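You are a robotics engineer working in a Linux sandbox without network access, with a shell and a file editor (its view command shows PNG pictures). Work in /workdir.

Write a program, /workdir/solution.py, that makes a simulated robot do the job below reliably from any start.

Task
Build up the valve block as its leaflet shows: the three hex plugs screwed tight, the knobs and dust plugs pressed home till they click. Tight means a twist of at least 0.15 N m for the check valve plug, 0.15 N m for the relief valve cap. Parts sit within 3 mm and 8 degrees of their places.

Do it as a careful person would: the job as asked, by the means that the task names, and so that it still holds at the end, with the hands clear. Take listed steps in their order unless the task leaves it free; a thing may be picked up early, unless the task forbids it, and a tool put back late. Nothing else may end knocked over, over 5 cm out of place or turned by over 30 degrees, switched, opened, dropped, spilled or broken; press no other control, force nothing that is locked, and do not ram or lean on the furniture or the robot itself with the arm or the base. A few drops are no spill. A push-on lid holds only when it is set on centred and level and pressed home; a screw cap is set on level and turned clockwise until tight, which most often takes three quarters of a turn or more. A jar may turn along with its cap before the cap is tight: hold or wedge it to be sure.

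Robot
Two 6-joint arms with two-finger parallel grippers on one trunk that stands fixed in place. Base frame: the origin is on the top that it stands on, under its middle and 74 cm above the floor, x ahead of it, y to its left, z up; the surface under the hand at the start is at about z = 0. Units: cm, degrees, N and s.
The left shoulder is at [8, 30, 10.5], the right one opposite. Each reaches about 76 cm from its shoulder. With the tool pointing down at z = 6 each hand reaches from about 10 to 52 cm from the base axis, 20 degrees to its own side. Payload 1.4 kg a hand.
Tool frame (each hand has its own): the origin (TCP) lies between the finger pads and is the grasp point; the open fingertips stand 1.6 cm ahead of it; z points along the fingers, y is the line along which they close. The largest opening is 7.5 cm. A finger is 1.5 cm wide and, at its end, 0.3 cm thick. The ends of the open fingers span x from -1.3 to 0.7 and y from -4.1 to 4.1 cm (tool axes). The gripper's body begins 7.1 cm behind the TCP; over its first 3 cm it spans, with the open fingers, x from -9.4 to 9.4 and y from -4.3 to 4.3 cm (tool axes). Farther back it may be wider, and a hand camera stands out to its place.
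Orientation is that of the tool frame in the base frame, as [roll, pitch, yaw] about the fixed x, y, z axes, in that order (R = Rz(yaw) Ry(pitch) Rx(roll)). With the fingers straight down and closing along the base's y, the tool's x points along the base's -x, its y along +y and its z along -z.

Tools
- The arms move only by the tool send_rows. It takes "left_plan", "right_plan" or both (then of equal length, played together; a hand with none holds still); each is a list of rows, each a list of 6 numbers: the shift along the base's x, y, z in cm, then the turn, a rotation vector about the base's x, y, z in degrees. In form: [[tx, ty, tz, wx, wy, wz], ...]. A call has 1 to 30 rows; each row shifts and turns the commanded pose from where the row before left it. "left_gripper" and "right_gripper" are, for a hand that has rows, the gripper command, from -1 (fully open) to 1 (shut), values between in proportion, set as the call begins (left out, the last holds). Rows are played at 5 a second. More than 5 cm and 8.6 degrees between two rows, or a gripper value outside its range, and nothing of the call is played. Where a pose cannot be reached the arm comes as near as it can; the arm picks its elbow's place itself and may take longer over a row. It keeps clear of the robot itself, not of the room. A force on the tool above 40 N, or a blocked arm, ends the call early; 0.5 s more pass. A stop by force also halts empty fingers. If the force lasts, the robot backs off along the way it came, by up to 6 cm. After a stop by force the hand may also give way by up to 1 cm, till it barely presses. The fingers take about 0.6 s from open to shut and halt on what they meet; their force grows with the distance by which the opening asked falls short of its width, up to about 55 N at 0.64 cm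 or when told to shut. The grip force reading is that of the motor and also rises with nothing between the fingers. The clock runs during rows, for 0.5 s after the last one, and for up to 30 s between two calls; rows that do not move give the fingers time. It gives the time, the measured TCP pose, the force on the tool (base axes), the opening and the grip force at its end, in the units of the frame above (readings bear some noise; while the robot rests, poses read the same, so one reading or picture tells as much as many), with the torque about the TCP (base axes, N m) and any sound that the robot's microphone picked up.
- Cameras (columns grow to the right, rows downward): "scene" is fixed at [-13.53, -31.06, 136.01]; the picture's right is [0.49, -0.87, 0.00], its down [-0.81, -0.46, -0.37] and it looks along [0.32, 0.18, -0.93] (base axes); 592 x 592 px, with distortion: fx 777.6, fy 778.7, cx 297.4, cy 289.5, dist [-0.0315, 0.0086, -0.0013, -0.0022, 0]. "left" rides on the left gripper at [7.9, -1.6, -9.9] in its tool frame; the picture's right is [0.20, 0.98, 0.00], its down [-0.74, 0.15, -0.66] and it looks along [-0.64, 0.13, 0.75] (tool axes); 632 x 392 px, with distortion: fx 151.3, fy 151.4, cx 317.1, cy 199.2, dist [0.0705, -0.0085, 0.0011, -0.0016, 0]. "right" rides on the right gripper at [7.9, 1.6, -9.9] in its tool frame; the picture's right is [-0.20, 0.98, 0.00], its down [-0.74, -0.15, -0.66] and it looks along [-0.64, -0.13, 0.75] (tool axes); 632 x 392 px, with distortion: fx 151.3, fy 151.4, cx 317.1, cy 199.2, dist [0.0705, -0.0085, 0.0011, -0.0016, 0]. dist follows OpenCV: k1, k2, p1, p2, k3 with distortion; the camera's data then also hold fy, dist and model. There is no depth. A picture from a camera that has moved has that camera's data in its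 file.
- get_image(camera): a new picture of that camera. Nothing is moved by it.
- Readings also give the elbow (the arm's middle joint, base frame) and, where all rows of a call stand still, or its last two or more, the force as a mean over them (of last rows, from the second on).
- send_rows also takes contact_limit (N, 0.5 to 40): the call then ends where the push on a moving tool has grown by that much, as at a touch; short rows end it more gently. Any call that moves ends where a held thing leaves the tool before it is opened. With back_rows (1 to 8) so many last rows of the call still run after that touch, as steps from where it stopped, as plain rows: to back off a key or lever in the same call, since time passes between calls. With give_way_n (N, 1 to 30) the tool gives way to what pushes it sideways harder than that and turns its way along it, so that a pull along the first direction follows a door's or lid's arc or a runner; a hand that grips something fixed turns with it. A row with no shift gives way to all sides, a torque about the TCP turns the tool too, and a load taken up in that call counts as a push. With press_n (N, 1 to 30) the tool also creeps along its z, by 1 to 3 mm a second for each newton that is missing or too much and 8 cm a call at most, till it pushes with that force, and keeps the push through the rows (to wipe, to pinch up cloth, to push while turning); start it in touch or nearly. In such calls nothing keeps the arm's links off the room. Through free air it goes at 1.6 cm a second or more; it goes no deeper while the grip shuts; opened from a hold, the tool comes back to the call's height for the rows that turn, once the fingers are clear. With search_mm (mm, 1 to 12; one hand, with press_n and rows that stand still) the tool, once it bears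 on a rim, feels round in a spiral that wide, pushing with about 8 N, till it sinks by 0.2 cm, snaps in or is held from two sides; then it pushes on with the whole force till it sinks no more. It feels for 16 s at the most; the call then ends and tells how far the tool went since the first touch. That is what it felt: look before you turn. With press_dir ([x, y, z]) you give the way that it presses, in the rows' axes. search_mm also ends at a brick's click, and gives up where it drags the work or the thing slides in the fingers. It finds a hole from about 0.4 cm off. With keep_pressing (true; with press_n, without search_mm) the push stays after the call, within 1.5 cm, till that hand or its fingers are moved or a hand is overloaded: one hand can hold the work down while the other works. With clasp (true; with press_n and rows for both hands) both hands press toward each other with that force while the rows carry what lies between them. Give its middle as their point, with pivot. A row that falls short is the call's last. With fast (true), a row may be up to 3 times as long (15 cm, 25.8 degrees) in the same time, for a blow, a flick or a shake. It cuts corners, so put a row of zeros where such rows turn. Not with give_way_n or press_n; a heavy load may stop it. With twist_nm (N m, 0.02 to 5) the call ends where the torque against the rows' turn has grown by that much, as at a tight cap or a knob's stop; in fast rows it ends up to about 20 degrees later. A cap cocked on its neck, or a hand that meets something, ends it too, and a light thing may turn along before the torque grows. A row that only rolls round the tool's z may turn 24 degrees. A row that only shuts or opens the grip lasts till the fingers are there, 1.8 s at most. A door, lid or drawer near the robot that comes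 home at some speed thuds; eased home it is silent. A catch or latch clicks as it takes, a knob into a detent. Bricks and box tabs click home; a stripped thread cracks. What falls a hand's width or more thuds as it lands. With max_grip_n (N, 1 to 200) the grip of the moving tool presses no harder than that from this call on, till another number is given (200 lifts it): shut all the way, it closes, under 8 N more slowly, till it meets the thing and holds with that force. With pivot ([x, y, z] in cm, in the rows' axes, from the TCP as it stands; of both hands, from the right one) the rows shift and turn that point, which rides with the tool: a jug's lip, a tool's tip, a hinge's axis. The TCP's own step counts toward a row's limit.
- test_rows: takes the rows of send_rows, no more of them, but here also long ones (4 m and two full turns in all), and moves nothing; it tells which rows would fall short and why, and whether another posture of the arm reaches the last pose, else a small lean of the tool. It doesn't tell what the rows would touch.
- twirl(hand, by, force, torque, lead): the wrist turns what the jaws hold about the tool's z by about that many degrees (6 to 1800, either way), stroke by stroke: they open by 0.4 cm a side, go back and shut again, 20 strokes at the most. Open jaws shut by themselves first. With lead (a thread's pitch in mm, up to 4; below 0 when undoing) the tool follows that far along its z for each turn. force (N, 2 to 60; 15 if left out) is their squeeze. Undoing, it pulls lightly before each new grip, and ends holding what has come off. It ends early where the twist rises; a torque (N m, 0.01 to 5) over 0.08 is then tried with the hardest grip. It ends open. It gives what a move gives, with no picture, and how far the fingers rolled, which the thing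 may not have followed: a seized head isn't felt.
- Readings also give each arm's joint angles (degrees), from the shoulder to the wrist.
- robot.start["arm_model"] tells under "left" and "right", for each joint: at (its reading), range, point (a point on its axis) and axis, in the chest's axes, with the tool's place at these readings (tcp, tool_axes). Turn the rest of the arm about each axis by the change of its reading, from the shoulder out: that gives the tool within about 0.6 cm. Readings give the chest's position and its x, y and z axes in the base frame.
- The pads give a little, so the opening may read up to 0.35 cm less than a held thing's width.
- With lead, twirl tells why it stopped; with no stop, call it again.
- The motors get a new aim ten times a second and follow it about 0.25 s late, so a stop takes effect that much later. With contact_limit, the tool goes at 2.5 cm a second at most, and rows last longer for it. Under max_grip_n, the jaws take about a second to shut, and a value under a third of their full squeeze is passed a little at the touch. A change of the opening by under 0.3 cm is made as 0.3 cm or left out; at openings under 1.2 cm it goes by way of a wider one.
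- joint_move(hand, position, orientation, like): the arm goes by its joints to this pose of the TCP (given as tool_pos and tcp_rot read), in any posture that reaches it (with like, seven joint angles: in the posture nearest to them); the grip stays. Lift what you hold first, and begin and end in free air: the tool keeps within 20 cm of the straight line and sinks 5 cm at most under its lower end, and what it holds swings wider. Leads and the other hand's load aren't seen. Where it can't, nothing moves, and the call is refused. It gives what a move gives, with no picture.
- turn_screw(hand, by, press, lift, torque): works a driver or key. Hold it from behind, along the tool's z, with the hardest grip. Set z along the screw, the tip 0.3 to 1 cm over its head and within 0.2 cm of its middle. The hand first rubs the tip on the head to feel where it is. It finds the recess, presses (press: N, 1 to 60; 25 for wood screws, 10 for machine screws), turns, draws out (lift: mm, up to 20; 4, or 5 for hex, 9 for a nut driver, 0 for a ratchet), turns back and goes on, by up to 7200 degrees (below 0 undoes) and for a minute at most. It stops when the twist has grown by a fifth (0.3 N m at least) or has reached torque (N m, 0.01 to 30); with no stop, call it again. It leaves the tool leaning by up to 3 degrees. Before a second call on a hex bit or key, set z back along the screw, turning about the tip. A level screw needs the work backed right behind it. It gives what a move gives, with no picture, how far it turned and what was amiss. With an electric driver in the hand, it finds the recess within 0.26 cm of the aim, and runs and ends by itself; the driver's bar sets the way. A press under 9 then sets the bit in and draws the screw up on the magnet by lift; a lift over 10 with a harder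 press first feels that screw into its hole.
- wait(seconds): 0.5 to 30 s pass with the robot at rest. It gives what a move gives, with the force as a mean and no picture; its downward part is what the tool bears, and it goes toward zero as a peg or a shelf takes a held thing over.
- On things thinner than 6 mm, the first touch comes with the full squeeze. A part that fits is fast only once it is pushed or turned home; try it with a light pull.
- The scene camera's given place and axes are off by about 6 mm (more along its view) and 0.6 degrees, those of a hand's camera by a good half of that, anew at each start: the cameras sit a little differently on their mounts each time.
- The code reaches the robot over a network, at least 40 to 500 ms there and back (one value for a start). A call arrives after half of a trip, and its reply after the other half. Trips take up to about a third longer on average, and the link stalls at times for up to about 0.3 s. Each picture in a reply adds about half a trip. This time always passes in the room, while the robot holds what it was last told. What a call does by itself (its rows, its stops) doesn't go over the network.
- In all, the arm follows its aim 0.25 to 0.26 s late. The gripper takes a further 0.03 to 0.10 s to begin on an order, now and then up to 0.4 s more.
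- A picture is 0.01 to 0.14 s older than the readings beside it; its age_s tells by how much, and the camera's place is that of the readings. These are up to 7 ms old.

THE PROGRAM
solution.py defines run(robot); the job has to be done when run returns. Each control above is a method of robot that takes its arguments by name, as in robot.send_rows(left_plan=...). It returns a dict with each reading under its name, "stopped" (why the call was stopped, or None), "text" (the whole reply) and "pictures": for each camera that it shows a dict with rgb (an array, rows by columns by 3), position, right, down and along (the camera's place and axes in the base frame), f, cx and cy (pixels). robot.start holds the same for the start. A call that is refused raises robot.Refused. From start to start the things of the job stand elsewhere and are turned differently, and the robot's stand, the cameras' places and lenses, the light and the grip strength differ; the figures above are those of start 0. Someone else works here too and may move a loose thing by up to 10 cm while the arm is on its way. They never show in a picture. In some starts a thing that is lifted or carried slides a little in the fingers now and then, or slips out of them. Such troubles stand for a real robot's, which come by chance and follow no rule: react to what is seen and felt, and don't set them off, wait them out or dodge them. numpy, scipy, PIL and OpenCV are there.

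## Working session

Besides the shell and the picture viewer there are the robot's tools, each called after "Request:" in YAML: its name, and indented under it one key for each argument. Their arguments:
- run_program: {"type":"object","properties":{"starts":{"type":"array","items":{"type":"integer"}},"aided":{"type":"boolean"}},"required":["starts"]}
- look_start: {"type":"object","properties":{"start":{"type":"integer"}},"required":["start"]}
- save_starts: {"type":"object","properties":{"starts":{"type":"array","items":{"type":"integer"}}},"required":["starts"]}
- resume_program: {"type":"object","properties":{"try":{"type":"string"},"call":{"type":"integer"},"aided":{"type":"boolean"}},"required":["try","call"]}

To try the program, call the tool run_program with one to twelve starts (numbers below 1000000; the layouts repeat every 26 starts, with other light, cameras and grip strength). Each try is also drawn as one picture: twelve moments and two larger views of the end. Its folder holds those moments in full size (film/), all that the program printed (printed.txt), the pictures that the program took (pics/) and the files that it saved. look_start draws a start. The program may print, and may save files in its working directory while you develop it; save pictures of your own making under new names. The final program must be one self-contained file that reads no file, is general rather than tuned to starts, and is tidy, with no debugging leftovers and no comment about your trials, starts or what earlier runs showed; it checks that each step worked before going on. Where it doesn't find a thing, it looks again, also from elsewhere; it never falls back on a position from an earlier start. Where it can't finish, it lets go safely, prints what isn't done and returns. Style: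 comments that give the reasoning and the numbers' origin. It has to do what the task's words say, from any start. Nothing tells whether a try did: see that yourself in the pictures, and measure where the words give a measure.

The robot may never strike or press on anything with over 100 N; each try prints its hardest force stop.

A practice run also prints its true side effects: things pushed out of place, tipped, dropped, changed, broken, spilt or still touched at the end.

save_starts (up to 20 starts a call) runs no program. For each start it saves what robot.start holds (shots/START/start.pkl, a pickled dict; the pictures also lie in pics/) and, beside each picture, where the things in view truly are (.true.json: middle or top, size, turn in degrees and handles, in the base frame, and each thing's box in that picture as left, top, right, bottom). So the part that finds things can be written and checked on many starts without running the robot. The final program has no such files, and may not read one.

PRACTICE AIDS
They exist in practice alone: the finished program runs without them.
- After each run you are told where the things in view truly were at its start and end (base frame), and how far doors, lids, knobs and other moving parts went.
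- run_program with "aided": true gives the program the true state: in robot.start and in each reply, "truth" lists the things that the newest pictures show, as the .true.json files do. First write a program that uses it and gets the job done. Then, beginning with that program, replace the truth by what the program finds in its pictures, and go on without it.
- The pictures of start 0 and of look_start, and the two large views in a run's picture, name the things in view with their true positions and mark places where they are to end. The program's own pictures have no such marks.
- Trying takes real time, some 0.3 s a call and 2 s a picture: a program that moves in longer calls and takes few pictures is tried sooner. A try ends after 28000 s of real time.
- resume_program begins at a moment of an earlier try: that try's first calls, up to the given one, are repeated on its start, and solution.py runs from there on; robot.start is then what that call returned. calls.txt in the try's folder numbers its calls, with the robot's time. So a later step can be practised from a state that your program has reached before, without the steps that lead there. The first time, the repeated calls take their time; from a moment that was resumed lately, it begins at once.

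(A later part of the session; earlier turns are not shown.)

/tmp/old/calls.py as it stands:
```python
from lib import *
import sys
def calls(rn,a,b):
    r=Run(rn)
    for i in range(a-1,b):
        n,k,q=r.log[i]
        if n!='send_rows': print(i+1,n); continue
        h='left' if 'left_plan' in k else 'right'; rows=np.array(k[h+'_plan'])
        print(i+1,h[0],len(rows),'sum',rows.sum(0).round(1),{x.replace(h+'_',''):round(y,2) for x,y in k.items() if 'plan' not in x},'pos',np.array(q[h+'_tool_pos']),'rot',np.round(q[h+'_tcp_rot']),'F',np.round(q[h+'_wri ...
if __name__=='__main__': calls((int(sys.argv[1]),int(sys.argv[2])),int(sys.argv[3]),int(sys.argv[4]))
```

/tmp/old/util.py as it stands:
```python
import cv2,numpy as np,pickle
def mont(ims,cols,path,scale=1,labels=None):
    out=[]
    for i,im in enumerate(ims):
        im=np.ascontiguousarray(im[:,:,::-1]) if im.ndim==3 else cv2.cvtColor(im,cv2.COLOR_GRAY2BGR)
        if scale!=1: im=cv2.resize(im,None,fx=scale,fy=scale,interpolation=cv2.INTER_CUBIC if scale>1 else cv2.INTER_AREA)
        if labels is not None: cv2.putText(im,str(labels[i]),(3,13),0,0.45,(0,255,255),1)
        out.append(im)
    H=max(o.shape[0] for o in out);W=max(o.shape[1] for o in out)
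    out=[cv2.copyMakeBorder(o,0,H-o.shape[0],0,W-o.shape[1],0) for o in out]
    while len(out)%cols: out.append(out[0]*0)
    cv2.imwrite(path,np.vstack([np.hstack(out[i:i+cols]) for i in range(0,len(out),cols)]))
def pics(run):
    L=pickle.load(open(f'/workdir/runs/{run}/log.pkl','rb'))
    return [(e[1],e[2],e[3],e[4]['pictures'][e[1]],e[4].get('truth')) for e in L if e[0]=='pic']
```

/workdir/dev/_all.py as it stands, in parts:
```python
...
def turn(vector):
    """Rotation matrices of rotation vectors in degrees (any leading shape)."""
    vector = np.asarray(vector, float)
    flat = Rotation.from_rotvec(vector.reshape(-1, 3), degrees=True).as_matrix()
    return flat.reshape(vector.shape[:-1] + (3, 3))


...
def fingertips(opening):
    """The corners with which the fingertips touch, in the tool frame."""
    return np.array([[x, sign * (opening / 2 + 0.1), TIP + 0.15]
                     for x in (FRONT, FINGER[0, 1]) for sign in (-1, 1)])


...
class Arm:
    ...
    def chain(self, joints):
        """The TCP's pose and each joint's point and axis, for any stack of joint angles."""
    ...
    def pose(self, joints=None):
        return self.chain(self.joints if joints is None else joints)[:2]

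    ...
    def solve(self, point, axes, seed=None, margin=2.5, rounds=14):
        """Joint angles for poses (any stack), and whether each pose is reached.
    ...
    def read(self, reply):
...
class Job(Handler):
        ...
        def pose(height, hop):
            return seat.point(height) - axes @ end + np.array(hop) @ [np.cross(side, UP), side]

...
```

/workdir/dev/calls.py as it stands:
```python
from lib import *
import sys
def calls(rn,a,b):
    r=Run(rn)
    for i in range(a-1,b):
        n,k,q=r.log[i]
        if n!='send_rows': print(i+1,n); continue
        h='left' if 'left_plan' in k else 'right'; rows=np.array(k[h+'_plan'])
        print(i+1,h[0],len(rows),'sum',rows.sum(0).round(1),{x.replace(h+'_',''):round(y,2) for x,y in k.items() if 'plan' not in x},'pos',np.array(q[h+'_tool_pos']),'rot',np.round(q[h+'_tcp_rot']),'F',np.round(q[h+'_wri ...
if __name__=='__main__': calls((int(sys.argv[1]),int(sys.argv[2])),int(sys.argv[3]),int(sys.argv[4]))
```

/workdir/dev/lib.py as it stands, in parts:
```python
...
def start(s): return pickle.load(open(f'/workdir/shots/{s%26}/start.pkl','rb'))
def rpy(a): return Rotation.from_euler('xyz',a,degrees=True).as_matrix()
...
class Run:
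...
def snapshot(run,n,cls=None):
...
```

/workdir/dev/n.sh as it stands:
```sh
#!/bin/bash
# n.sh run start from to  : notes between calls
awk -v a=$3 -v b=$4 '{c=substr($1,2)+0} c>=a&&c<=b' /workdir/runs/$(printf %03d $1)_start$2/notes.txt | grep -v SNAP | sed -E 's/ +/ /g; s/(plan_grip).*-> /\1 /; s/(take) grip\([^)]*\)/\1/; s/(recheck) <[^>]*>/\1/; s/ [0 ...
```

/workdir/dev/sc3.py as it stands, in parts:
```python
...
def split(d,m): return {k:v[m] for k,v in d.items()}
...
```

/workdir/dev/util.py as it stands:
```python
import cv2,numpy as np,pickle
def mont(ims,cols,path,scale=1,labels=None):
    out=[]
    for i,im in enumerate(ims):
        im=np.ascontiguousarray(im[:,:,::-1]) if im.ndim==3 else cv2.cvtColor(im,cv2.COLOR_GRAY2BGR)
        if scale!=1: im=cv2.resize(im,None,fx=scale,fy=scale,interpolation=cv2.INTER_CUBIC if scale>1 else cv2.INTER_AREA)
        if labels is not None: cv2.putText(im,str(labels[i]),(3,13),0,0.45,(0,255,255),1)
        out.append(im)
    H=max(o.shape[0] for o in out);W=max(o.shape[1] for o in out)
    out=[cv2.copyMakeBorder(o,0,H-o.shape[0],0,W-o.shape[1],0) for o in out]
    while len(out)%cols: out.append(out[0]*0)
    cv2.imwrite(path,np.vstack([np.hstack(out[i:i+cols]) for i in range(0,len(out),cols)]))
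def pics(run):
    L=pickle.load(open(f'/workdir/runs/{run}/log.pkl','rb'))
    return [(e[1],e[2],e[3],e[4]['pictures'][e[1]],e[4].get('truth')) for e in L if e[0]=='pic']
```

```bash
cd /workdir/dev; export OMP_NUM_THREADS=1; python - <<'E'
from lib import *
r=Run((32,168)); a=r.arms['left']; print(a.offsets,a.shift,a.mount)
job,t=snapshot('032_start168',501); a=job.arms[0]; print(a.shift,a.local,a.offsets,job.room.trays,job.room.kit)
for m in r.extra['moves']:
    if 509<=m[1]<=518:
        p,A=a.pose(m[3][-1]); q,B=a.pose(m[4]); print(m[1],p,q,(q+fingertips(5.7)@B.T)[:,2].min().round(2),m[4].round(1),m[5].round(1).tolist())
E
grep -n "touch" ../runs/032_start168/notes.txt | sed 's/grip(\([a-z]*\).*->/\1/' | cut -c1-70 | tr '\n' ';'; echo;  python calls.py 32 164 866 879
```

```text
[0.11 0.19 0.11 0.25 1.04 1.08] [ 0.04 -0.26 -0.07] [ 0.2  -0.08  0.37  0.25 -0.3   0.09]
[ 0.04 -0.26 -0.07] [0. 0. 0.] [0.11 0.19 0.11 0.25 1.04 1.08] [(array([31.42, 15.46,  0.  ]), array([[ 1.  ,  0.04,  0.  ],
       [-0.04,  1.  , -0.  ],
       [-0.  ,  0.  ,  1.  ]]), array([11. ,  9. ,  1.8])), (array([ 31.73, -37.99,   0.  ]), array([[ 1.  , -0.04,  0.  ],
       [ 0.04,  1.  ,  0.  ],
       [ 0.  ,  0.  ,  1.  ]]), array([11. ,  9. ,  1.8]))] [(array([33.47, 42.1 ,  0.  ]), array([[ 1.,  0.,  0.],
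       [-0.,  1., -0.],
       [-0.,  0.,  1.]]), array([12.1, 11.6,  1.8])), (array([33.47, 42.1 ,  0.  ]), array([[ 1.,  0.,  0.],
       [-0.,  1., -0.],
       [-0.,  0.,  1.]]), array([11.4, 10.9,  4. ])), (array([33.51, 49.1 ,  0.  ]), array([[ 1.,  0.,  0.],
       [-0.,  1., -0.],
       [-0.,  0.,  1.]]), array([12.1,  6. , 10.5]))]
509 [41.63 28.61  5.44] [41.13 28.59  7.11] 5.23 [  2.9  17.8  94.8  68.4  77.4 -97. ] [[0.5, 2.2, 1.2, -0.6, 0.7, 0.5], [-0.3, -0.1, -0.9, -2.0, -0.7, -0.6]]
511 [41.91 28.65  2.55] [41.36 28.54  4.01] 2.13 [  2.9  19.9  99.2  62.1  77.3 -97.1] [[0.5, 1.4, 1.1, 0.2, 0.7, 0.6], [-0.4, -0.6, -1.0, -1.2, -0.7, -0.6]]
512 [41.36 28.54  3.56] [40.98 28.42  3.75] 1.89 [  2.9  19.9  99.8  62.2  76.8 -97.1] [[0.5, 1.4, 1.1, 0.2, 0.7, 0.6], [-0.4, -0.6, -1.0, -1.2, -0.7, -0.6]]
513 [41.36 28.54  3.11] [40.89 28.4   3.67] 1.8 [  2.9  19.9 100.   62.2  76.7 -97.1] [[0.5, 1.4, 1.1, 0.2, 0.7, 0.6], [-0.4, -0.6, -1.0, -1.2, -0.7, -0.6]]
514 [41.36 28.54  2.66] [40.73 28.41  3.44] 1.56 [  2.9  19.9 100.5  61.8  76.7 -97.1] [[0.5, 1.4, 1.1, 0.2, 0.7, 0.6], [-0.4, -0.6, -1.0, -1.2, -0.7, -0.6]]
515 [41.36 28.54  2.21] [40.75 28.41  3.07] 1.2 [  2.9  19.9 101.4  60.6  76.7 -97.1] [[0.5, 1.4, 1.1, 0.2, 0.7, 0.6], [-0.4, -0.6, -1.0, -1.2, -0.7, -0.6]]
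516 [41.36 28.54  1.76] [40.81 28.41  2.81] 0.95 [  2.9  19.9 102.   59.7  76.7 -97.1] [[0.5, 1.4, 1.1, 0.2, 0.7, 0.6], [-0.4, -0.6, -1.0, -1.2, -0.7, -0.6]]
517 [41.36 28.54  1.31] [40.85 28.42  2.52] 0.65 [  2.9  19.9 102.6  58.8  76.7 -97.1] [[0.5, 1.4, 1.1, 0.2, 0.7, 0.6], [-0.4, -0.6, -1.0, -1.2, -0.7, -0.6]]
518 [41.36 28.54  0.86] [40.76 28.43  2.25] 0.38 [  2.9  20.  103.3  58.1  76.7 -97.1] [[0.5, 1.4, 1.1, 0.2, 0.7, 0.6], [-0.4, -0.6, -1.0, -1.2, -0.7, -0.6]]
31:[79 p33 188s]   touch right 0.00906711500837147 | ;44:[105 p38 232s]   touch right -0.28721077748445983 | ;54:[128 p41 271s]   touch right 0.11442376218395611 | ;64:[151 p44 309s]   touch right -0.08252808656404427 | ;78:[181 p49 358s]   touch right -0.472196070130026 | ;97:[240 p54 453s]   touch right -0.10178336151909702 | ;110:[267 p59 497s]   touch right 0.1211149380584371 | ;126:[300 p65 551s]   touch left 0.06497838908374742 | ;152:[374 p74 672s]   touch right -0.22463052938892147 | ;168:[402 p80 719s]   touch right -0.07319055287875771 | ;187:[518 p89 995s]   !! touch Trouble the fingers did not find the ben;192:[530 p90 1014s]   !! touch Trouble the fingers did not find the be;197:[542 p91 1033s]   !! touch Trouble the fingers did not find the be;203:[581 p104 1110s]   !! touch Trouble the fingers did not find the b;208:[595 p105 1134s]   !! touch Trouble the fingers did not find the b;218:[614 p109 1177s]   !! touch Trouble the fingers did not find the b;224:[655 p123 1262s]   !! touch Trouble the fingers did not find the b;229:[670 p124 1292s]   !! touch Trouble the fingers did not find the b;234:[683 p125 1315s]   !! touch Trouble the fingers did not find the b;240:[722 p138 1391s]   !! touch Trouble the fingers did not find the b;
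866 l 6 sum [ 0.1 -0.8  3.6 -2.   0.1 -1. ] {'max_grip_n': 200} pos [24.44 -4.02 12.4 ] rot [179.   3.  97.] F [-2.  3. -2.] w 3.35  
867 l 23 sum [ -0.4   0.   -0.1  -6.8   2.6 108.2] {'gripper': -0.12} pos [24.05 -4.27 11.76] rot [ 180.    2. -156.] F [ 1. -3.  1.] w 4.15  
868 get_image
869 l 7 sum [-0.   0.  -1.9 -0.3  0.4 -0. ] {} pos [23.9  -4.14 10.25] rot [-180.    2. -156.] F [ 2. -3.  3.] w 4.15  
870 l 5 sum [ 0.2 -0.2  0.  -0.7 -0.3  0.2] {} pos [23.92 -4.14 10.26] rot [-180.    2. -156.] F [ 1. -2.  4.] w 4.15  
871 l 5 sum [ 0.   0.3  0.3 -0.6  0.5  0.7] {} pos [24.   -4.13 10.31] rot [-179.    1. -155.] F [ 1. -3.  3.] w 4.15  
872 l 5 sum [ 0.1  0.1  0.  -0.  -0.   0.3] {} pos [24.03 -4.13 10.32] rot [-179.    1. -155.] F [ 1. -4.  2.] w 4.15  
873 l 5 sum [ 0.   0.   0.  -0.   0.   0.1] {} pos [24.12 -4.07 10.31] rot [-179.    1. -155.] F [ 1. -2.  0.] w 4.15  
874 l 5 sum [ 0.  -0.   0.  -0.   0.   0.1] {} pos [24.16 -4.07 10.32] rot [-179.    1. -155.] F [ 2. -4.  1.] w 4.15  
875 l 5 sum [-0.4 -0.2  0.   0.   0.  -0.5] {} pos [24.05 -4.15 10.31] rot [-179.    1. -155.] F [ 1. -3.  0.] w 4.15  
876 l 7 sum [0. 0. 0. 0. 0. 0.] {'gripper': 1.0, 'max_grip_n': 20} pos [24.02 -4.26 10.33] rot [-179.    1. -155.] F [ 2. -1.  0.] w 0.0  
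877 l 4 sum [0. 0. 0. 0. 0. 0.] {'gripper': -0.12} pos [24.17 -4.48 10.4 ] rot [-178.    1. -154.] F [ 1. -1. -0.] w 4.15  
878 l 6 sum [ 0.9 -0.8  3.1  0.3 -1.  -0.4] {'max_grip_n': 200} pos [24.76 -5.06 13.93] rot [-177.    1. -155.] F [-0.  3. -2.] w 4.15  
879 get_image
```

```bash
cd /workdir/dev; python calls.py 32 164 340 353 | cut -c1-200; grep "^\[34[89] " ../runs/032_start164/notes.txt | cut -c1-400;  grep "^\[723 " ../runs/032_start164/notes.txt | cut -c1-400; W=170 ./n.sh 32 164 655 880 | grep -v height
```

```text
340 get_image
341 test_rows
342 test_rows
343 l 3 sum [-0.2  0.1  0.5 -0.1 -1.3 12. ] {'gripper': 0.52} pos [21.71 23.97  6.77] rot [-156.    2. -173.] F [ 2. -1.  0.] w 1.77  
344 test_rows
345 l 5 sum [-4.4 -2.3 -1.7  1.4  0.1 -0.9] {'gripper': 0.31} pos [17.43 21.32  5.41] rot [-155.    2. -173.] F [1. 0. 1.] w 2.57  
346 l 6 sum [-0.1  0.2 -2.8  0.2  1.5  0.4] {'gripper': 0.31} pos [17.23 21.41  2.66] rot [-156.    1. -172.] F [ 1. -0.  2.] w 2.57  
347 l 3 sum [-0.4 -0.4 -0.5 -0.8  0.4 -0.5] {} pos [17.05 21.35  2.2 ] rot [-156.    1. -172.] F [0. 0. 2.] w 2.57  
348 l 3 sum [-0.   0.  -0.5  0.  -0.2 -0.5] {} pos [17.05 21.35  2.2 ] rot [-156.    1. -172.] F [0. 0. 2.] w 2.57  
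349 l 4 sum [-0.   0.  -0.4  0.   0.   0. ] {} pos [17.01 21.36  2.16] rot [-156.    1. -172.] F [0. 0. 1.] w 2.57  
350 l 5 sum [-0.   0.  -0.4  0.   0.   0. ] {} pos [17.   21.38  2.14] rot [-156.    1. -172.] F [0. 0. 1.] w 2.57  
351 l 6 sum [-0.   0.  -0.4  0.  -0.  -0. ] {} pos [16.88 21.38  2.04] rot [-156.    0. -173.] F [-0. -1.  2.] w 2.57  
352 l 6 sum [-0.  -0.  -0.4 -0.   0.2  0.5] {} pos [16.64 21.41  2.04] rot [-156.   -1. -172.] F [-1.  2.  6.] w 2.57  
353 l 8 sum [-0.   0.  -0.5  0.   0.  -0. ] {} pos [16.71 21.32  2.03] rot [-156.   -1. -172.] F [0. 4. 9.] w 2.57  
[348 p76 624s]     STOP left None ["left hand out of reach, approached as far as the arm can: row 1 (row 1: the arm would meet the robot's body; short by 0.5 cm and 1.0 degrees)"]
[349 p76 625s]     STOP left None ["left hand out of reach, approached as far as the arm can: row 2 (row 2: the arm would meet the robot's body; short by 0.4 cm and 0.0 degrees)"]
[723 p123 1342s]     STOP left None ['left hand out of reach, approached as far as the arm can: row 12 (row 12: joint 4 at its end (1 is at the shoulder); short by 0.6 cm and 3.0 degrees)']
[656 p114] recheck pic114 -> <check valve plug [14.78 9.83 1.35] t0 g7.4 m0.74> | truth-belief [-0.08 -0.23 0.05] tilt 0
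[663 p114] touch grip(left tilt 0 op 4.2 direct True left 0 q [ 68. 3. 123. 55. 90. -2.]) -> -0.06044258416777533 | 
[665 p115] look <check valve plug [14.76 9.96 1.35] t0 g7.4 m0.71> shift [0. 0.11 0. ] truth-belief [-0.06 -0.36 0.05] tilt 0
[672 p115] !! take Trouble something keeps the fingers from the check valve plug
[672 p115] RECOVER
[674 p115] FIT [check valve plug +6.6] cpu 64
[676 p116] recheck pic116 -> <check valve plug [14.74 9.8 1.35] t0 g8.1 m0.77> | truth-belief [-0.04 -0.2 0.05] tilt 0 DOUBT
[679 p117] look_at <check valve plug [14.74 9.8 1.35] t0 g8.1 m0.77> pic116 -> pic117 | 
[681 p118] look_at <check valve plug [14.74 9.8 1.35] t0 g8.1 m0.77> pic116 pic117 -> pic118 | 
[681 p118] recheck pic116 pic117 pic118 -> <check valve plug [14.74 9.78 1.35] t0 g7.1 m0.69> | truth-belief [-0.04 -0.18 0.05] tilt 0
[681 p118] examine <check valve plug [14.74 9.8 1.35] t0 g8.1 m0.77> pic116 -> None | 
[684 p119] recheck pic119 -> <check valve plug [14.74 9.8 1.35] t0 g7.2 m0.70> | truth-belief [-0.04 -0.2 0.05] tilt 0
[691 p119] touch grip(left tilt 0 op 4.2 direct True left 0 q [ 63. 2. 124. 55. 90. 23.]) -> -0.029264904475943168 | 
[693 p120] look <check valve plug [14.62 9.86 1.35] t0 g7.9 m0.76> shift [-0.11 0.05 0. ] truth-belief [ 0.08 -0.26 0.05] tilt 0
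[700 p120] !! take Trouble something keeps the fingers from the check valve plug
[700 p120] RECOVER
[702 p120] FIT [check valve plug +6.6] cpu 68
[704 p121] recheck pic121 -> <check valve plug [14.8 9.94 1.35] t0 g7.2 m0.70> | truth-belief [-0.1 -0.34 0.05] tilt 0
[710 p121] touch grip(left tilt 0 op 4.2 direct True left 0 q [ 72. 1. 124. 55. 90. -28.]) -> -0.02080856783846015 | 
[712 p122] look <check valve plug [14.86 9.95 1.35] t0 g5.7 m0.55> shift [0.05 0. 0. ] truth-belief [-0.16 -0.35 0.05] tilt 0
[722 p123] in_hand left pic123 -> <check valve plug [0.07 0. 2.28] t180 g2.7 m0.32> | shift [-0.14 0. 0. ]
[722 p123] take <check valve plug [14.86 9.95 1.35] t0 g7.2 m0.70> pic121 -> None | pic123 w 2.67 truth-belief(tool) [-0.38 -0.07 -0.09] tilt 1
[723 p123] STOP left None ['left hand out of reach, approached as far as the arm can: row 12 (row 12: joint 4 at its end (1 is at the shoulder); short by 0.6 cm and 3.0 d
[724 p123] !! travel Trouble the left arm did not get there
[724 p123] RECOVER
[725 p123] plan_rest left [check valve plug +6.6] -> [15.02 3.78 3.68] <check valve plug [15. 3.89 1.35] t0 g0.0 m0.00> | 
[734 p123] set_down left [check valve plug +6.6] -> <check valve plug [15. 3.89 1.35] t0 g2.0 m2.00> | 
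[734 p123] STOCK
[759 p135] FIT [check valve plug +6.6] cpu 77
[762 p136] recheck pic136 -> <check valve plug [14.96 3.57 1.35] t0 g7.7 m0.74> | truth-belief [-0.06 -0.17 0.05] tilt 0 DOUBT
[765 p137] look_at <check valve plug [14.96 3.57 1.35] t0 g7.7 m0.74> pic136 -> pic137 | 
[767 p138] look_at <check valve plug [14.96 3.57 1.35] t0 g7.7 m0.74> pic136 pic137 -> pic138 | 
[767 p138] recheck pic136 pic137 pic138 -> <check valve plug [14.98 3.57 1.35] t0 g6.0 m0.56> | truth-belief [-0.08 -0.17 0.05] tilt 0
[767 p138] examine <check valve plug [14.96 3.57 1.35] t0 g7.7 m0.74> pic136 -> None | 
[770 p139] recheck pic139 -> <check valve plug [14.96 3.57 1.35] t0 g6.0 m0.56> | truth-belief [-0.06 -0.17 0.05] tilt 0
[780 p139] touch grip(left tilt 0 op 4.2 direct True left 0 q [ 71. 15. 108. 57. 90. 1.]) -> -0.10652986820973172 | 
[782 p140] look <check valve plug [14.93 3.62 1.35] t0 g7.1 m0.69> shift [0. 0. 0.] truth-belief [-0.03 -0.22 0.05] tilt 0
[792 p141] in_hand left pic141 -> <check valve plug [0.04 0. 2.28] t180 g4.3 m0.52> | shift [ 0.02 0. -0. ]
[792 p141] take <check valve plug [14.93 3.62 1.35] t0 g6.0 m0.56> pic139 -> None | pic141 w 2.67 truth-belief(tool) [-0.3 -0.17 0.1 ] tilt 1
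[795 p142] hover left [check valve plug +6.6] -> | pic142 w 2.67 truth-belief(tool) [-0.14 -0.24 0.16] tilt 3 local [-0.02 -0.16 -0.1 ]
[864 p142] lower left [check valve plug +6.6] -> None | 
[879 p144] tighten [check valve plug +6.6] -> False | pic144 truth [-0.14 -0.09 0.45] tilt 0
[879 p144] SEARCH check valve plug [23.74 -3.51 6.5 ]
```

```bash
cd /workdir/dev; export OMP_NUM_THREADS=1; cat > cmd.py <<'E'
from lib import *
import sys
def track(rn,both):
    r=Run(rn); out={h:[] for h in r.arms}; C={}
    for h,a in r.arms.items():
        a.shift=np.zeros(3); a.offsets=np.zeros(6); C[h]=[np.array(r.start[h+'_tool_pos']),rpy(r.start[h+'_tcp_rot'])]
    for i,(n,k,q) in enumerate(r.log):
        if n!='send_rows': continue
        for h,a in r.arms.items():
            if h+'_plan' in k:
                for row in k[h+'_plan']: C[h]=[C[h][0]+row[:3],turn(row[3:])@C[h][1]]
            if q['stopped'] and (both or h+'_plan' in k): C[h]=[np.array(q[h+'_tool_pos']),rpy(q[h+'_tcp_rot'])]
            if h+'_plan' in k and not q['stopped'] and not np.any(k[h+'_plan'][-2:]):
                a.read(q); c=a.solve(*C[h],a.raw,margin=-20,rounds=5)[0]
                p,_,pts,sp=a.chain(a.raw); tau=np.cross(sp,p-pts)@a.force/100+sp@q[h+'_torque']
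                out[h].append((i+1,*(c-a.raw),*np.degrees(-tau/a.STIFFNESS)))
    return {h:np.array(v) for h,v in out.items()},[(i+1,[h for h in r.arms if h+'_plan' in k],q['stopped'][:40]) for i,(n,k,q) in enumerate(r.log) if n=='send_rows' and q['stopped']]
if __name__=='__main__':
  for s in map(int,sys.argv[2:]):
    for both in (0,1):
        o,st=track((int(sys.argv[1]),s),both)
        if not both: print(s,st)
        for h,v in o.items():
            res=v[:,1:7]-v[:,7:]
            print(' both',both,h,[(int(c[0,0]),np.round(np.median(e,0)[:4],1).tolist()) for c,e in zip(np.array_split(v,4),np.array_split(res,4))])
            if both: print('    slope',[round(np.polyfit(v[:,1+j],v[:,7+j],1)[0],2) for j in range(6)],'sd',res.std(0))
E
python cmd.py 32 168 164
```

```text
168 []
 both 0 left [(1, [0.3, 0.0, -0.2, -0.3]), (336, [0.1, 1.9, 1.0, -4.3]), (541, [-0.6, 2.0, 2.2, -4.5]), (628, [-0.7, 2.0, 1.8, -4.9])]
 both 0 right [(7, [-0.2, 0.0, 0.0, -0.2]), (156, [-0.3, -0.0, 0.5, -0.4]), (259, [-0.3, 0.2, 0.6, -0.7]), (434, [-0.2, -0.6, 0.7, -1.3])]
 both 1 left [(1, [0.3, 0.0, -0.2, -0.3]), (336, [0.1, 1.9, 1.0, -4.3]), (541, [-0.6, 2.0, 2.2, -4.5]), (628, [-0.7, 2.0, 1.8, -4.9])]
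    slope [np.float64(0.15), np.float64(0.04), np.float64(0.14), np.float64(-0.25), np.float64(0.07), np.float64(0.15)] sd [0.66 1.42 1.35 3.29 1.35 0.68]
 both 1 right [(7, [-0.2, 0.0, 0.0, -0.2]), (156, [-0.3, -0.0, 0.5, -0.4]), (259, [-0.3, 0.2, 0.6, -0.7]), (434, [-0.2, -0.6, 0.7, -1.3])]
    slope [np.float64(0.12), np.float64(0.23), np.float64(0.52), np.float64(-0.19), np.float64(0.21), np.float64(0.22)] sd [0.35 0.95 0.61 2.66 0.84 0.73]
164 [(77, ['left'], 'stopped in row 5 (left hand): the held t')]
 both 0 left [(1, [-0.1, 0.3, 0.2, -0.8]), (368, [-0.1, -1.8, 3.6, -3.8]), (694, [-0.3, -0.5, 2.5, -1.7]), (825, [-0.4, -0.6, 2.8, -2.3])]
 both 0 right [(7, [0.0, 0.6, -0.6, 0.4]), (286, [0.1, 0.7, -0.3, -0.3]), (563, [-0.3, 1.3, -0.4, 0.2]), (971, [-0.2, 1.2, -0.7, -0.9])]
 both 1 left [(1, [-0.1, 0.3, 0.2, -0.8]), (368, [-0.1, -1.8, 3.6, -3.8]), (694, [-0.3, -0.5, 2.5, -1.7]), (825, [-0.4, -0.6, 2.8, -2.3])]
    slope [np.float64(0.03), np.float64(0.05), np.float64(0.15), np.float64(-0.0), np.float64(0.07), np.float64(0.06)] sd [0.99 1.79 1.68 3.39 1.19 1.13]
 both 1 right [(7, [0.0, 0.4, 0.0, -0.4]), (286, [0.0, 0.3, 0.4, -0.8]), (563, [-0.4, 0.6, 0.4, -0.6]), (971, [-0.3, 0.3, 0.5, -1.8])]
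    slope [np.float64(0.28), np.float64(0.55), np.float64(0.65), np.float64(0.49), np.float64(0.46), np.float64(0.3)] sd [0.37 0.84 0.56 2.51 0.8  0.58]
```

```bash
cd /workdir/dev; export OMP_NUM_THREADS=1; python - <<'E'
from cmd import *
E
mv cmd.py trk.py; python - <<'E'
from trk import *
o,_=track((32,168),1)
v=o['left']
for x in v[:46]: print(int(x[0]),x[1:7].round(1),x[7:].round(1))
r=Run((32,168))
from collections import Counter
c=Counter()
for i,(n,k,q) in enumerate(r.log):
    if n=='send_rows':
        for l in q['text'].split('\n'):
            if not re.match(r'(left|right)_|time|chest',l): c[re.sub(r'[-\d.]+','#',l)[:200]]+=1
print(c.most_common(12))
E
```

```text
1 [-0.  -0.   0.   0.   0.1 -0. ] [-0.2  0.1  0.  -0.   0.9 -0.4]
3 [-0.  -0.   0.   0.   0.1  0.1] [ 0.2 -0.1  0.   0.4 -0.8  0.3]
5 [-0.  -0.   0.   0.   0.1  0.1] [-0.1 -0.2 -0.2  0.1  0.4 -0.1]
14 [ 0.1 -1.5  1.3 -1.2  0.7  0.7] [ 0.1  0.3  0.9  5.   0.3 -0.7]
30 [-0.   1.2 -1.6 -0.4 -0.5  0.2] [ 0.1 -0.3 -0.9 -5.6 -1.   1. ]
33 [ 0.4 -1.2  0.7 -0.8  0.6 -0.6] [-0.1  0.3  1.   4.9  0.3  0.9]
35 [-0.4  1.4 -1.5  0.8  0.6  0.7] [ 0.3 -0.5 -1.1 -6.9 -0.3 -1.1]
37 [ 0.3  2.7 -4.2  2.9 -0.7  0.6] [-0.2 -0.5 -0.7 -5.5 -0.1  0.9]
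39 [ 0.4 -1.3  0.8 -0.7  0.6 -0.8] [ 0.1  0.2  0.9  5.3 -0.2  0.1]
41 [-0.3  1.9 -2.4  1.4 -0.6 -0.6] [ 0.  -0.4 -0.9 -7.3  0.1 -1. ]
43 [-0.4 -1.1  0.6 -0.5 -0.6  0.7] [-0.   0.2  0.6  3.   0.2 -0.4]
45 [-0.1  1.3 -1.9 -0.2 -0.5  0.8] [-0.1 -0.3 -0.8 -3.7 -0.6  0.7]
47 [-0.1 -0.6  0.2 -0.4 -0.3 -1. ] [ 0.4  0.   0.4  2.3 -1.3 -0.3]
67 [-0.2  1.2 -0.6 -1.2  0.5 -0.7] [-0.  -0.3 -1.  -9.7  0.2 -0.2]
290 [ 0.5  0.5  0.3 -0.1  0.9  0.4] [ 0.1  0.1  0.2 -0.4 -0.8  0.4]
296 [ 0.3  0.2  0.8 -0.3  0.1 -0. ] [ 0.   0.1  0.2  0.4 -0.4 -0. ]
297 [ 0.1  0.5  0.6 -0.4  0.1 -0. ] [-0.   0.3  0.3 -0.7 -0.4  0.1]
298 [ 0.   0.8  1.3 -1.4  0.1 -0. ] [-0.5  1.4  1.4 -2.   0.1 -0. ]
299 [ 0.6 -1.  -1.4  1.2 -0.5  0.9] [ 0.1 -0.2 -0.2  0.9 -0.7  0.3]
301 [ 0.2  0.7  0.5 -0.3  0.8  0.6] [ 0.   0.2  0.3 -0.9 -1.2  0.7]
303 [-0.   0.7  0.4 -0.1  0.8  0. ] [-0.2  0.2  0.3  0.1  1.4 -0.4]
304 [ 0.6 -0.6 -1.2  0.9  1.   0.2] [-0.1 -0.1 -0.   1.4  1.  -0.4]
305 [ 0.5  0.7  0.2 -0.   0.9  0.7] [-0.   0.  -0.1 -1.4  0.1  0.3]
306 [ 0.3  0.5  0.5 -0.5  0.2  0.8] [-0.   0.5  0.7 -1.4 -1.8  0.4]
307 [ 0.1 -0.8 -1.5  1.3 -0.7  0.8] [-0.1 -0.2 -0.2  0.9  0.9 -0.3]
310 [ 0.   1.4 -0.2 -0.   1.1 -0.3] [ 0.1  0.3  0.2 -0.2 -0.5  0.1]
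312 [-0.5  1.6  0.1 -0.4  1.1  0. ] [-0.4  0.7  0.4 -0.5  0.3 -0.2]
313 [-0.5  1.7  0.7 -1.   1.1  0. ] [-1.   1.9  1.5  1.  -0.3  0.1]
314 [-0.5  1.6  0.8 -1.1  1.1  0. ] [-0.9  1.7  1.4  1.1 -0.1  0.2]
315 [-0.5  1.7  1.2 -1.6  1.1  0.1] [-1.   1.9  1.5  0.5  0.  -0.2]
316 [-0.4  1.6 -1.2  0.3  1.1  0. ] [-0.1 -0.  -0.7 -5.1  1.  -0.6]
317 [-0.5  1.8  0.5 -1.3  1.1  0. ] [-0.8  1.   0.2 -3.4  1.3 -0.7]
318 [-0.6  1.9  0.8 -2.   1.2  0. ] [-0.8  1.8  1.  -2.6 -0.4  0.1]
319 [-0.6  1.9  1.2 -2.5  1.1 -0. ] [-0.9  1.8  1.2 -1.2 -0.3  0.1]
320 [-0.5 -0.7  0.8 -1.2  1.2 -0.5] [-1.3  1.1  1.3  4.4  1.8 -0.5]
321 [-0.6  1.4  1.5 -1.8  1.2 -0.3] [-1.1  1.9  1.5  1.1  0.4 -0.1]
322 [-0.6  1.4  1.5 -1.8  1.1  0.4] [-1.   2.   1.4 -0.2  0.1  0.3]
323 [-0.7  1.5  1.8 -2.2  0.8 -0.5] [-1.5  2.8  2.2  1.3 -0.2 -0.1]
324 [-0.7  1.8 -1.2  0.6 -0.5 -0.7] [ 0.   0.2 -0.5 -4.9 -0.1 -0.4]
325 [-0.8  1.9  0.9 -1.8  1.3 -0.6] [-1.   1.7  1.2 -0.4  0.4  0.1]
326 [-0.8  1.9  0.8 -1.7  1.3 -0.5] [-1.   1.8  1.2 -0.8  0.3 -0.2]
327 [-0.8  1.9  1.3 -2.2  1.2 -0.6] [-1.3  2.1  1.3 -1.9  0.8 -0.2]
328 [ 0.2  1.4 -0.8  0.3  0.7  0.7] [ 0.2  0.2 -0.4 -4.4 -0.5 -0. ]
329 [-0.5  1.5  1.2 -2.  -1.1  0.6] [-0.3  1.4  0.9 -1.4 -1.5  0.6]
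330 [-0.7  1.6  1.8 -2.7 -1.2  0.6] [-1.1  2.9  2.2  0.6 -2.1  0.7]
331 [-0.7  1.6  1.8 -2.7 -1.2  0.6] [-1.   2.5  2.   1.1 -1.8  0.8]
[("right joints allow a turn about the tool's z of: [#, #]", 366), ("left joints allow a turn about the tool's z of: [#, #]", 218)]
```

```bash
cd /workdir/dev; export OMP_NUM_THREADS=1; python - <<'E'
from trk import *
o,_=track((32,168),1)
v=o['left']
for x in v[46:100]:
    if x[0]<545: print(int(x[0]),x[1:7].round(1),x[7:].round(1))
r=Run((32,168))
print(r.log[510][2]['text'])
for i,(n,k,q) in enumerate(r.log):
    if n=='send_rows' and 'twist_nm' in k and i>490: print(i+1,q['stopped'],[l for l in q['text'].split('\n') if not re.match(r'(left|right)_|time|chest',l)])
E
```

```text
332 [-0.7  1.6  1.7 -2.7 -1.2  0.1] [-1.2  2.7  2.   0.1 -1.2  0.4]
333 [-0.7  1.6  1.7 -2.7 -1.2  0.1] [-1.   2.4  1.9  1.4 -1.7  0.7]
334 [-0.7  1.6  1.7 -2.7 -1.2  0.1] [-1.   2.5  2.   1.4 -1.3  0.5]
335 [-0.7  1.6  1.7 -2.7 -1.2  0.1] [-1.1  2.6  2.1  1.8 -1.2  0.5]
336 [-0.7  1.6  2.2 -3.2 -1.2  0. ] [-1.1  2.8  2.1  0.3 -1.7  0.5]
337 [-0.5  1.8 -1.1 -0.6 -0.4 -0.5] [-0.3  0.4 -0.6 -6.6  0.9 -0.8]
338 [-0.4  1.9  1.2 -3.2  0.5 -0.5] [-1.   2.5  1.8  0.3 -1.2  0.1]
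339 [-0.9  1.9  1.1 -3.1 -1.3 -0.4] [-1.   2.4  1.6 -1.3 -1.1  0.1]
340 [-1.   1.9  1.6 -3.7 -1.3 -0.5] [-1.1  2.5  1.7 -0.8 -1.4  0.2]
341 [-0.8 -0.7  1.5 -1.5 -1.  -0.4] [-1.   1.1  1.2  3.   0.5 -0. ]
342 [-0.9  1.6  1.9 -2.  -1.  -0.4] [-1.3  2.9  2.4  1.6 -1.2  0.3]
343 [-1.   1.7  1.5 -2.1 -0.6 -0. ] [-0.3  0.2  0.1 -0.5  0.3  0.2]
344 [-1.2  1.9  1.7 -2.1  1.1 -0.5] [-0.3  0.2  0.1 -0.3  1.  -0.1]
345 [-1.2  1.9  2.2 -2.4  1.  -0.6] [-0.3  0.4  0.  -1.7  0.5  0.1]
346 [-1.4  2.1  2.2 -2.3 -0.9 -0.7] [-0.1  0.6  0.5  1.  -0.7  0.2]
347 [-1.5  2.2  2.3 -2.3 -1.  -0.8] [-0.5  0.7  0.7  1.5 -0.2 -0. ]
348 [-1.6  2.3  2.4 -2.3 -0.8 -0.9] [-0.6  0.6  0.7  2.3  0.6 -0.2]
349 [-1.7  2.6  2.8 -2.5  1.1 -0.1] [-1.1  1.2  1.2  2.3  1.2  0.1]
350 [-1.7  2.7  2.7 -2.4  1.  -0.2] [-1.   1.3  1.3  2.4  0.8  0. ]
351 [-1.8  2.7  2.8 -2.5  1.1 -0.3] [-0.1 -0.   0.1  0.8  0.  -0.1]
352 [-0.5  0.8  1.3 -1.8  0.1  0.2] [-0.1 -0.6 -0.6 -1.3  1.6 -0.4]
503 [ 0.8  2.9  0.3 -3.7  0.8 -0.2] [-0.2 -0.1 -0.7 -4.9  0.3 -0.8]
505 [-0.3  3.5 -0.7 -2.4 -0.3 -0.3] [ 0.1 -0.4 -0.9 -5.6 -0.1  0.2]
507 [ 0.4  1.4  1.3 -2.8  0.6 -0.7] [-0.1  0.2  0.7  4.  -0.1  0.8]
509 [-0.1  3.3  2.  -2.3  0.8 -0.6] [-0.1  0.3  0.1 -0.5  0.6 -0.4]
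511 [ 0.5  3.7  1.2 -3.4  1.5  0.1] [-0.   0.1  0.1  0.1  0.2 -0.1]
512 [ 0.2  1.6  1.1 -2.3  0.6  0. ] [-0.2  0.1  0.5  3.1  0.5  0.5]
513 [ 0.2  1.9  1.6 -3.3  1.4 -0.1] [ 0.   0.   0.4  3.2 -0.2  0.6]
514 [ 0.2  2.2  1.7 -3.8  1.4 -0. ] [-0.3  0.1  0.5  3.   1.1  0.6]
515 [ 0.2  2.5  1.5 -3.5  1.3 -0. ] [ 0.   0.1  0.4  2.  -0.1  0.3]
516 [ 0.2  2.8  1.6 -3.6  1.4  0. ] [ 0.1  0.3  0.5  1.7 -0.6  0.3]
517 [ 0.2  3.1  1.5 -3.6  1.4  0. ] [-0.2  0.4  0.2 -0.6  0.4  0.1]
518 [ 0.2  3.4  1.5 -3.9  1.4  0.1] [ 0.2  0.4  0.4  1.  -0.9  0. ]
519 [ 0.1  3.5  0.9 -3.5  1.4 -0.1] [-0.   0.3  0.3  0.6 -0.  -0. ]
520 [ 0.1  0.9  0.2 -2.5  0.9 -0. ] [ 0.1 -0.6 -0.5 -0.4 -0.3 -0.4]
521 [ 0.5  3.1  0.2 -2.2  2.   0.7] [ 0.1 -0.4 -0.8 -3.9 -0.2 -0.7]
523 [ 0.3  3.6  1.6 -3.7  2.   0. ] [ 0.1  0.2  0.3  1.2 -0.3  0.3]
524 [ 0.1  1.7  1.5 -2.2  0.6  0. ] [ 0.1 -0.   0.4  3.  -0.4  0.5]
525 [ 0.1  1.9  1.6 -3.1  1.5  0. ] [-0.2  0.3  0.6  3.   0.6  0.6]
526 [ 0.2  2.3  1.5 -3.5  1.5 -0. ] [ 0.3  0.4  0.7  3.1 -1.1  0.6]
527 [ 0.2  2.6  1.6 -3.6  1.5  0.1] [-0.   0.2  0.4  1.7  0.3  0.2]
528 [ 0.2  2.9  1.2 -3.2  1.5  0.1] [ 0.   0.3  0.4  1.  -0.1  0.2]
529 [ 0.2  3.3  1.3 -3.4  1.5  0. ] [-0.1  0.1  0.2  1.   0.3  0.2]
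530 [ 0.1  3.6  1.2 -3.5  1.5 -0. ] [-0.   0.3  0.3  0.8  0.   0.1]
531 [ 0.1  3.6  1.1 -3.4  1.4 -0.1] [-0.2  0.5  0.5  0.8  0.7  0.2]
532 [ 0.1  1.1  0.1 -2.5  0.5  0.1] [-0.1 -0.5 -0.3  0.6 -0.   0.1]
533 [ 0.5  3.4 -0.  -2.4  2.  -0.6] [ 0.  -0.4 -0.7 -3.3  0.2 -0.6]
535 [ 0.2  3.6  1.5 -3.8  2.  -0.1] [ 0.1  0.3  0.4  1.1 -0.   0. ]
536 [ 0.1  1.8  1.1 -2.1  0.7  0. ] [ 0.1  0.2  0.7  4.5 -0.4  0.7]
537 [ 0.1  2.   1.3 -3.   1.6 -0. ] [-0.1  0.1  0.4  2.2  0.3  0.4]
538 [ 0.2  2.4  1.5 -3.3  1.6  0.1] [-0.1  0.2  0.6  3.6  0.5  0.5]
539 [ 0.2  2.7  1.2 -2.9  1.6  0. ] [-0.1  0.3  0.5  1.9  0.5  0.4]
540 [ 0.2  3.   1.  -2.8  1.6  0. ] [ 0.   0.4  0.6  2.4 -0.2  0.2]
541 [ 0.2  3.3  1.3 -3.3  1.6  0.1] [-0.2  0.2  0.5  2.2  0.8  0.2]
time: 983.6
left_tool_pos: [41.57, 28.44, 4.21]
left_tcp_rot: [178.6, 13.7, 78.7]
left_wrist_force: [0.2, -0.2, 0.5]
left_mean force: [0.2, 0.31, 1.42]
left_torque: [-0.01, 0.04, 0.02]
left_width: 5.71
left_grasp_force: 0.1
left_joint angles: [3.0, 19.7, 0.0, 99.1, 61.8, 76.3, -98.2]
left_elbow: [16.9, 29.41, 35.4]
right_tool_pos: [23.84, -28.74, 23.29]
right_tcp_rot: [-177.4, 23.2, -173.5]
right_wrist_force: [-0.4, 0.7, -0.5]
right_mean force: [-0.07, 0.92, -0.84]
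right_torque: [-0.01, -0.06, -0.03]
right_width: 4.65
right_grasp_force: 0.0
right_joint angles: [6.4, -25.4, 0.0, 98.8, 83.3, 92.5, -0.1]
right_elbow: [-3.31, -31.0, 34.38]
left joints allow a turn about the tool's z of: [10.0, -220.0]
chest position: [-0.02, -0.01, 10.49]
chest axes: [[1.0, 0.0, 0.0], [0.0, 1.0, 0.0], [0.0, 0.0, 1.0]]
492 None ["right joints allow a turn about the tool's z of: [120.0, -120.0]"]
493 None ["right joints allow a turn about the tool's z of: [90.0, -150.0]"]
494 None ["right joints allow a turn about the tool's z of: [60.0, -180.0]"]
495 None ["right joints allow a turn about the tool's z of: [30.0, -210.0]"]
```

```bash
cd /workdir/dev; export OMP_NUM_THREADS=1; python calls.py 32 168 304 353 | cut -c1-150 | sed -n '1,14p;36,50p'; W=150 ./n.sh 32 168 296 356 | grep -v "height"; python - <<'E'
from lib import *
r=Run((32,168))
for i in (342,343,351): 
    q=r.log[i-1][2]; print(i,{k:v for k,v in q.items() if not k.startswith(('left_','right_','chest','text','pict','truth'))}); print([l for l in q['text'].split('\n') if not re.match(r'(left|right)_|time|chest',l)])
E
```

```text
304 l 4 sum [ 0.3 -0.7  1.1 -1.5 -1.5 -0.9] {} pos [22.   20.92  4.69] rot [156.   0. 139.] F [ 0. -1. -1.] w 1.78  
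305 l 5 sum [-0.4  0.4 -1.5  1.5  1.1  0.4] {} pos [22.   20.93  4.15] rot [156.  -0. 139.] F [-1.  0.  1.] w 1.78  
306 l 7 sum [0. 0. 0. 0. 0. 0.] {'gripper': 1.0, 'max_grip_n': 14} pos [22.05 21.06  4.29] rot [155.  -0. 139.] F [ 0. -0.  5.] w 0.49  
307 l 7 sum [ 0.  -0.6  3.1 -2.6  0.1  0.5] {} pos [21.98 20.87  6.33] rot [156.  -0. 139.] F [-0. -0. -2.] w 0.49  
308 get_image
309 l 10 sum [  0.1 -24.6   3.4   2.5  -0.1 -41.6] {} pos [21.85 -3.86 10.44] rot [156.   0.  99.] F [-1.  4. -0.] w 0.49  
310 l 5 sum [ 0.2  0.4 -1.6  0.5  0.1  0.4] {} pos [21.93 -3.78  9.54] rot [156.   0.  99.] F [0. 0. 1.] w 0.49  
311 get_image
312 l 3 sum [ 0.4 -0.  -0.5 -0.2 -0.2  1.1] {} pos [22.1  -3.93  9.26] rot [156.   0.  99.] F [-2. -0.  3.] w 0.49  
313 l 4 sum [-0.   0.  -0.3  0.   0.   0. ] {} pos [22.1  -3.94  9.24] rot [156.   0.  99.] F [-3. -3.  8.] w 0.49  
314 l 4 sum [0. 0. 0. 0. 0. 0.] {} pos [22.1  -3.94  9.24] rot [156.   0.  99.] F [-2. -3.  7.] w 0.49  
315 l 5 sum [-0.   0.  -0.2  0.   0.   0. ] {} pos [22.1  -3.94  9.22] rot [156.   0.  99.] F [-3. -2.  8.] w 0.49  
316 l 3 sum [ 0.1 -0.3  1.1 -0.2 -0.1  0. ] {} pos [22.11 -3.93  9.27] rot [156.  -0.  99.] F [-2.  4. -0.] w 0.49  
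317 l 5 sum [-0.   0.1 -0.9  0.2  0.1 -0. ] {} pos [22.1  -3.95  9.24] rot [156.   0.  99.] F [-4.  1.  4.] w 0.49  
339 l 4 sum [-0.2  0.  -0.2 -0.5  1.9  0.5] {} pos [22.07 -3.94  9.16] rot [156.  -1.  99.] F [-4. -2. 10.] w 0.49  
340 l 5 sum [-0.   0.  -0.2  0.   0.  -0. ] {} pos [22.06 -3.95  9.15] rot [156.  -1.  99.] F [-4. -2. 10.] w 0.49  
341 l 3 sum [-0.1  0.7  2.  -2.2 -0.6 -0. ] {} pos [22.1  -3.88  9.28] rot [156.   1.  99.] F [-2. -4.  4.] w 0.49  
342 l 5 sum [-0.   0.1 -1.7  2.2  0.6  0. ] {} pos [22.07 -3.9   9.16] rot [156.   1.  99.] F [-4. -4. 12.] w 0.49  
343 l 4 sum [-0.  -0.  -0.  -0.2 -0.   0.5] {} pos [21.82 -3.76  9.02] rot [156.   0.  99.] F [-1.  0.  1.] w 0.49  
344 l 4 sum [ 0.6  0.3  0.1  1.1 -1.7 -0.3] {} pos [21.9  -3.75  9.06] rot [156.   0.  99.] F [-1. -0.  1.] w 0.49  
345 l 4 sum [ 0.1  0.1 -0.2  0.3  0.1  0. ] {} pos [21.95 -3.72  9.08] rot [156.   0.  99.] F [-1.  1.  2.] w 0.49  
346 l 4 sum [-0.4 -0.  -0.4 -0.2  1.9 -0. ] {} pos [21.93 -3.73  9.06] rot [156.   0.  99.] F [-0. -1.  2.] w 0.49  
347 l 4 sum [ 0.   0.1 -0.1  0.2  0.2  0. ] {} pos [21.94 -3.73  9.06] rot [156.   0.  99.] F [-1. -2.  3.] w 0.49  
348 l 4 sum [ 0.   0.1 -0.1  0.2  0.2  0. ] {} pos [21.89 -3.73  9.01] rot [156.   0.  99.] F [-1. -3.  2.] w 0.49  
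349 l 5 sum [ 0.5  0.3 -0.1  0.6 -2.   0.8] {} pos [21.93 -3.72  8.99] rot [156.   1.  99.] F [-3. -4.  5.] w 0.49  
350 l 7 sum [0. 0. 0. 0. 0. 0.] {'gripper': 1.0, 'max_grip_n': 2} pos [21.93 -3.73  9.  ] rot [156.   1.  99.] F [-2. -3.  5.] w 0.53  
351 l 4 sum [0. 0. 0. 0. 0. 0.] {'gripper': 0.68} pos [21.86 -3.77  9.04] rot [156.   1.  99.] F [ 0. -1. -0.] w 1.23  
352 l 6 sum [-2.2 -1.4  4.7 -3.4  0.1 -1. ] {'max_grip_n': 200} pos [20.48 -4.1  12.18] rot [156.   1.  99.] F [-1.  1. -3.] w 1.23  
353 get_image
[300 p65] touch grip(left tilt 25 op 1.8 direct True left 25 q [ 49. -4. 131. 57. 115. 10.]) -> 0.06497838908374742 | 
[302 p66] look <check valve o-ring [23.21 22.16 2.88] t0 g2.6 m0.55> shift [0. 0. 0.] truth-belief [-0.11 0.04 0.02] tilt 0
[308 p67] in_hand left pic67 -> <check valve o-ring [0.09 0.91 1.86] t155 g1.6 m0.45> | shift [ 0.15 -0.06 -0.03]
[308 p67] take <check valve o-ring [23.21 22.16 2.88] t0 g3.1 m0.59> pic65 -> None | pic67 w 0.49 truth-belief(tool) [-0.2 0.11 0.12] tilt 2
[311 p68] in_hand left pic68 0.85 -> <check valve o-ring [0.08 0.87 1.84] t155 g1.2 m0.33> | shift [-0. -0.04 -0.02]
[311 p68] hover left [check valve o-ring +6.6] -> | pic68 w 0.49 truth-belief(tool) [-0.08 0.01 0.28] tilt 1 local [-0.17 0. -0.08]
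[349 p68] lower left [check valve o-ring +6.6] -> None | 
[353 p69] ring_offset left [check valve o-ring +6.6] -> [0. 0.15 0. ] | pic69 truth [-0.13 0.38 0.04] tilt 8
[355 p69] over [23.73 -3.68 8.3 ] 7.5 -> right | 
[356 p70] ring_offset right [check valve o-ring +6.6] -> [0. 0.24 0. ] | pic70 truth [-0.13 0.38 0.04] tilt 8
342 {'stopped': None, 'time': 612.3, "left joints allow a turn about the tool's z of": [110.0, -130.0]}
["left joints allow a turn about the tool's z of: [110.0, -130.0]"]
343 {'stopped': None, 'time': 614.3, "left joints allow a turn about the tool's z of": [110.0, -130.0]}
["left joints allow a turn about the tool's z of: [110.0, -130.0]"]
351 {'stopped': None, 'time': 627.8, "left joints allow a turn about the tool's z of": [110.0, -120.0]}
["left joints allow a turn about the tool's z of: [110.0, -120.0]"]
```

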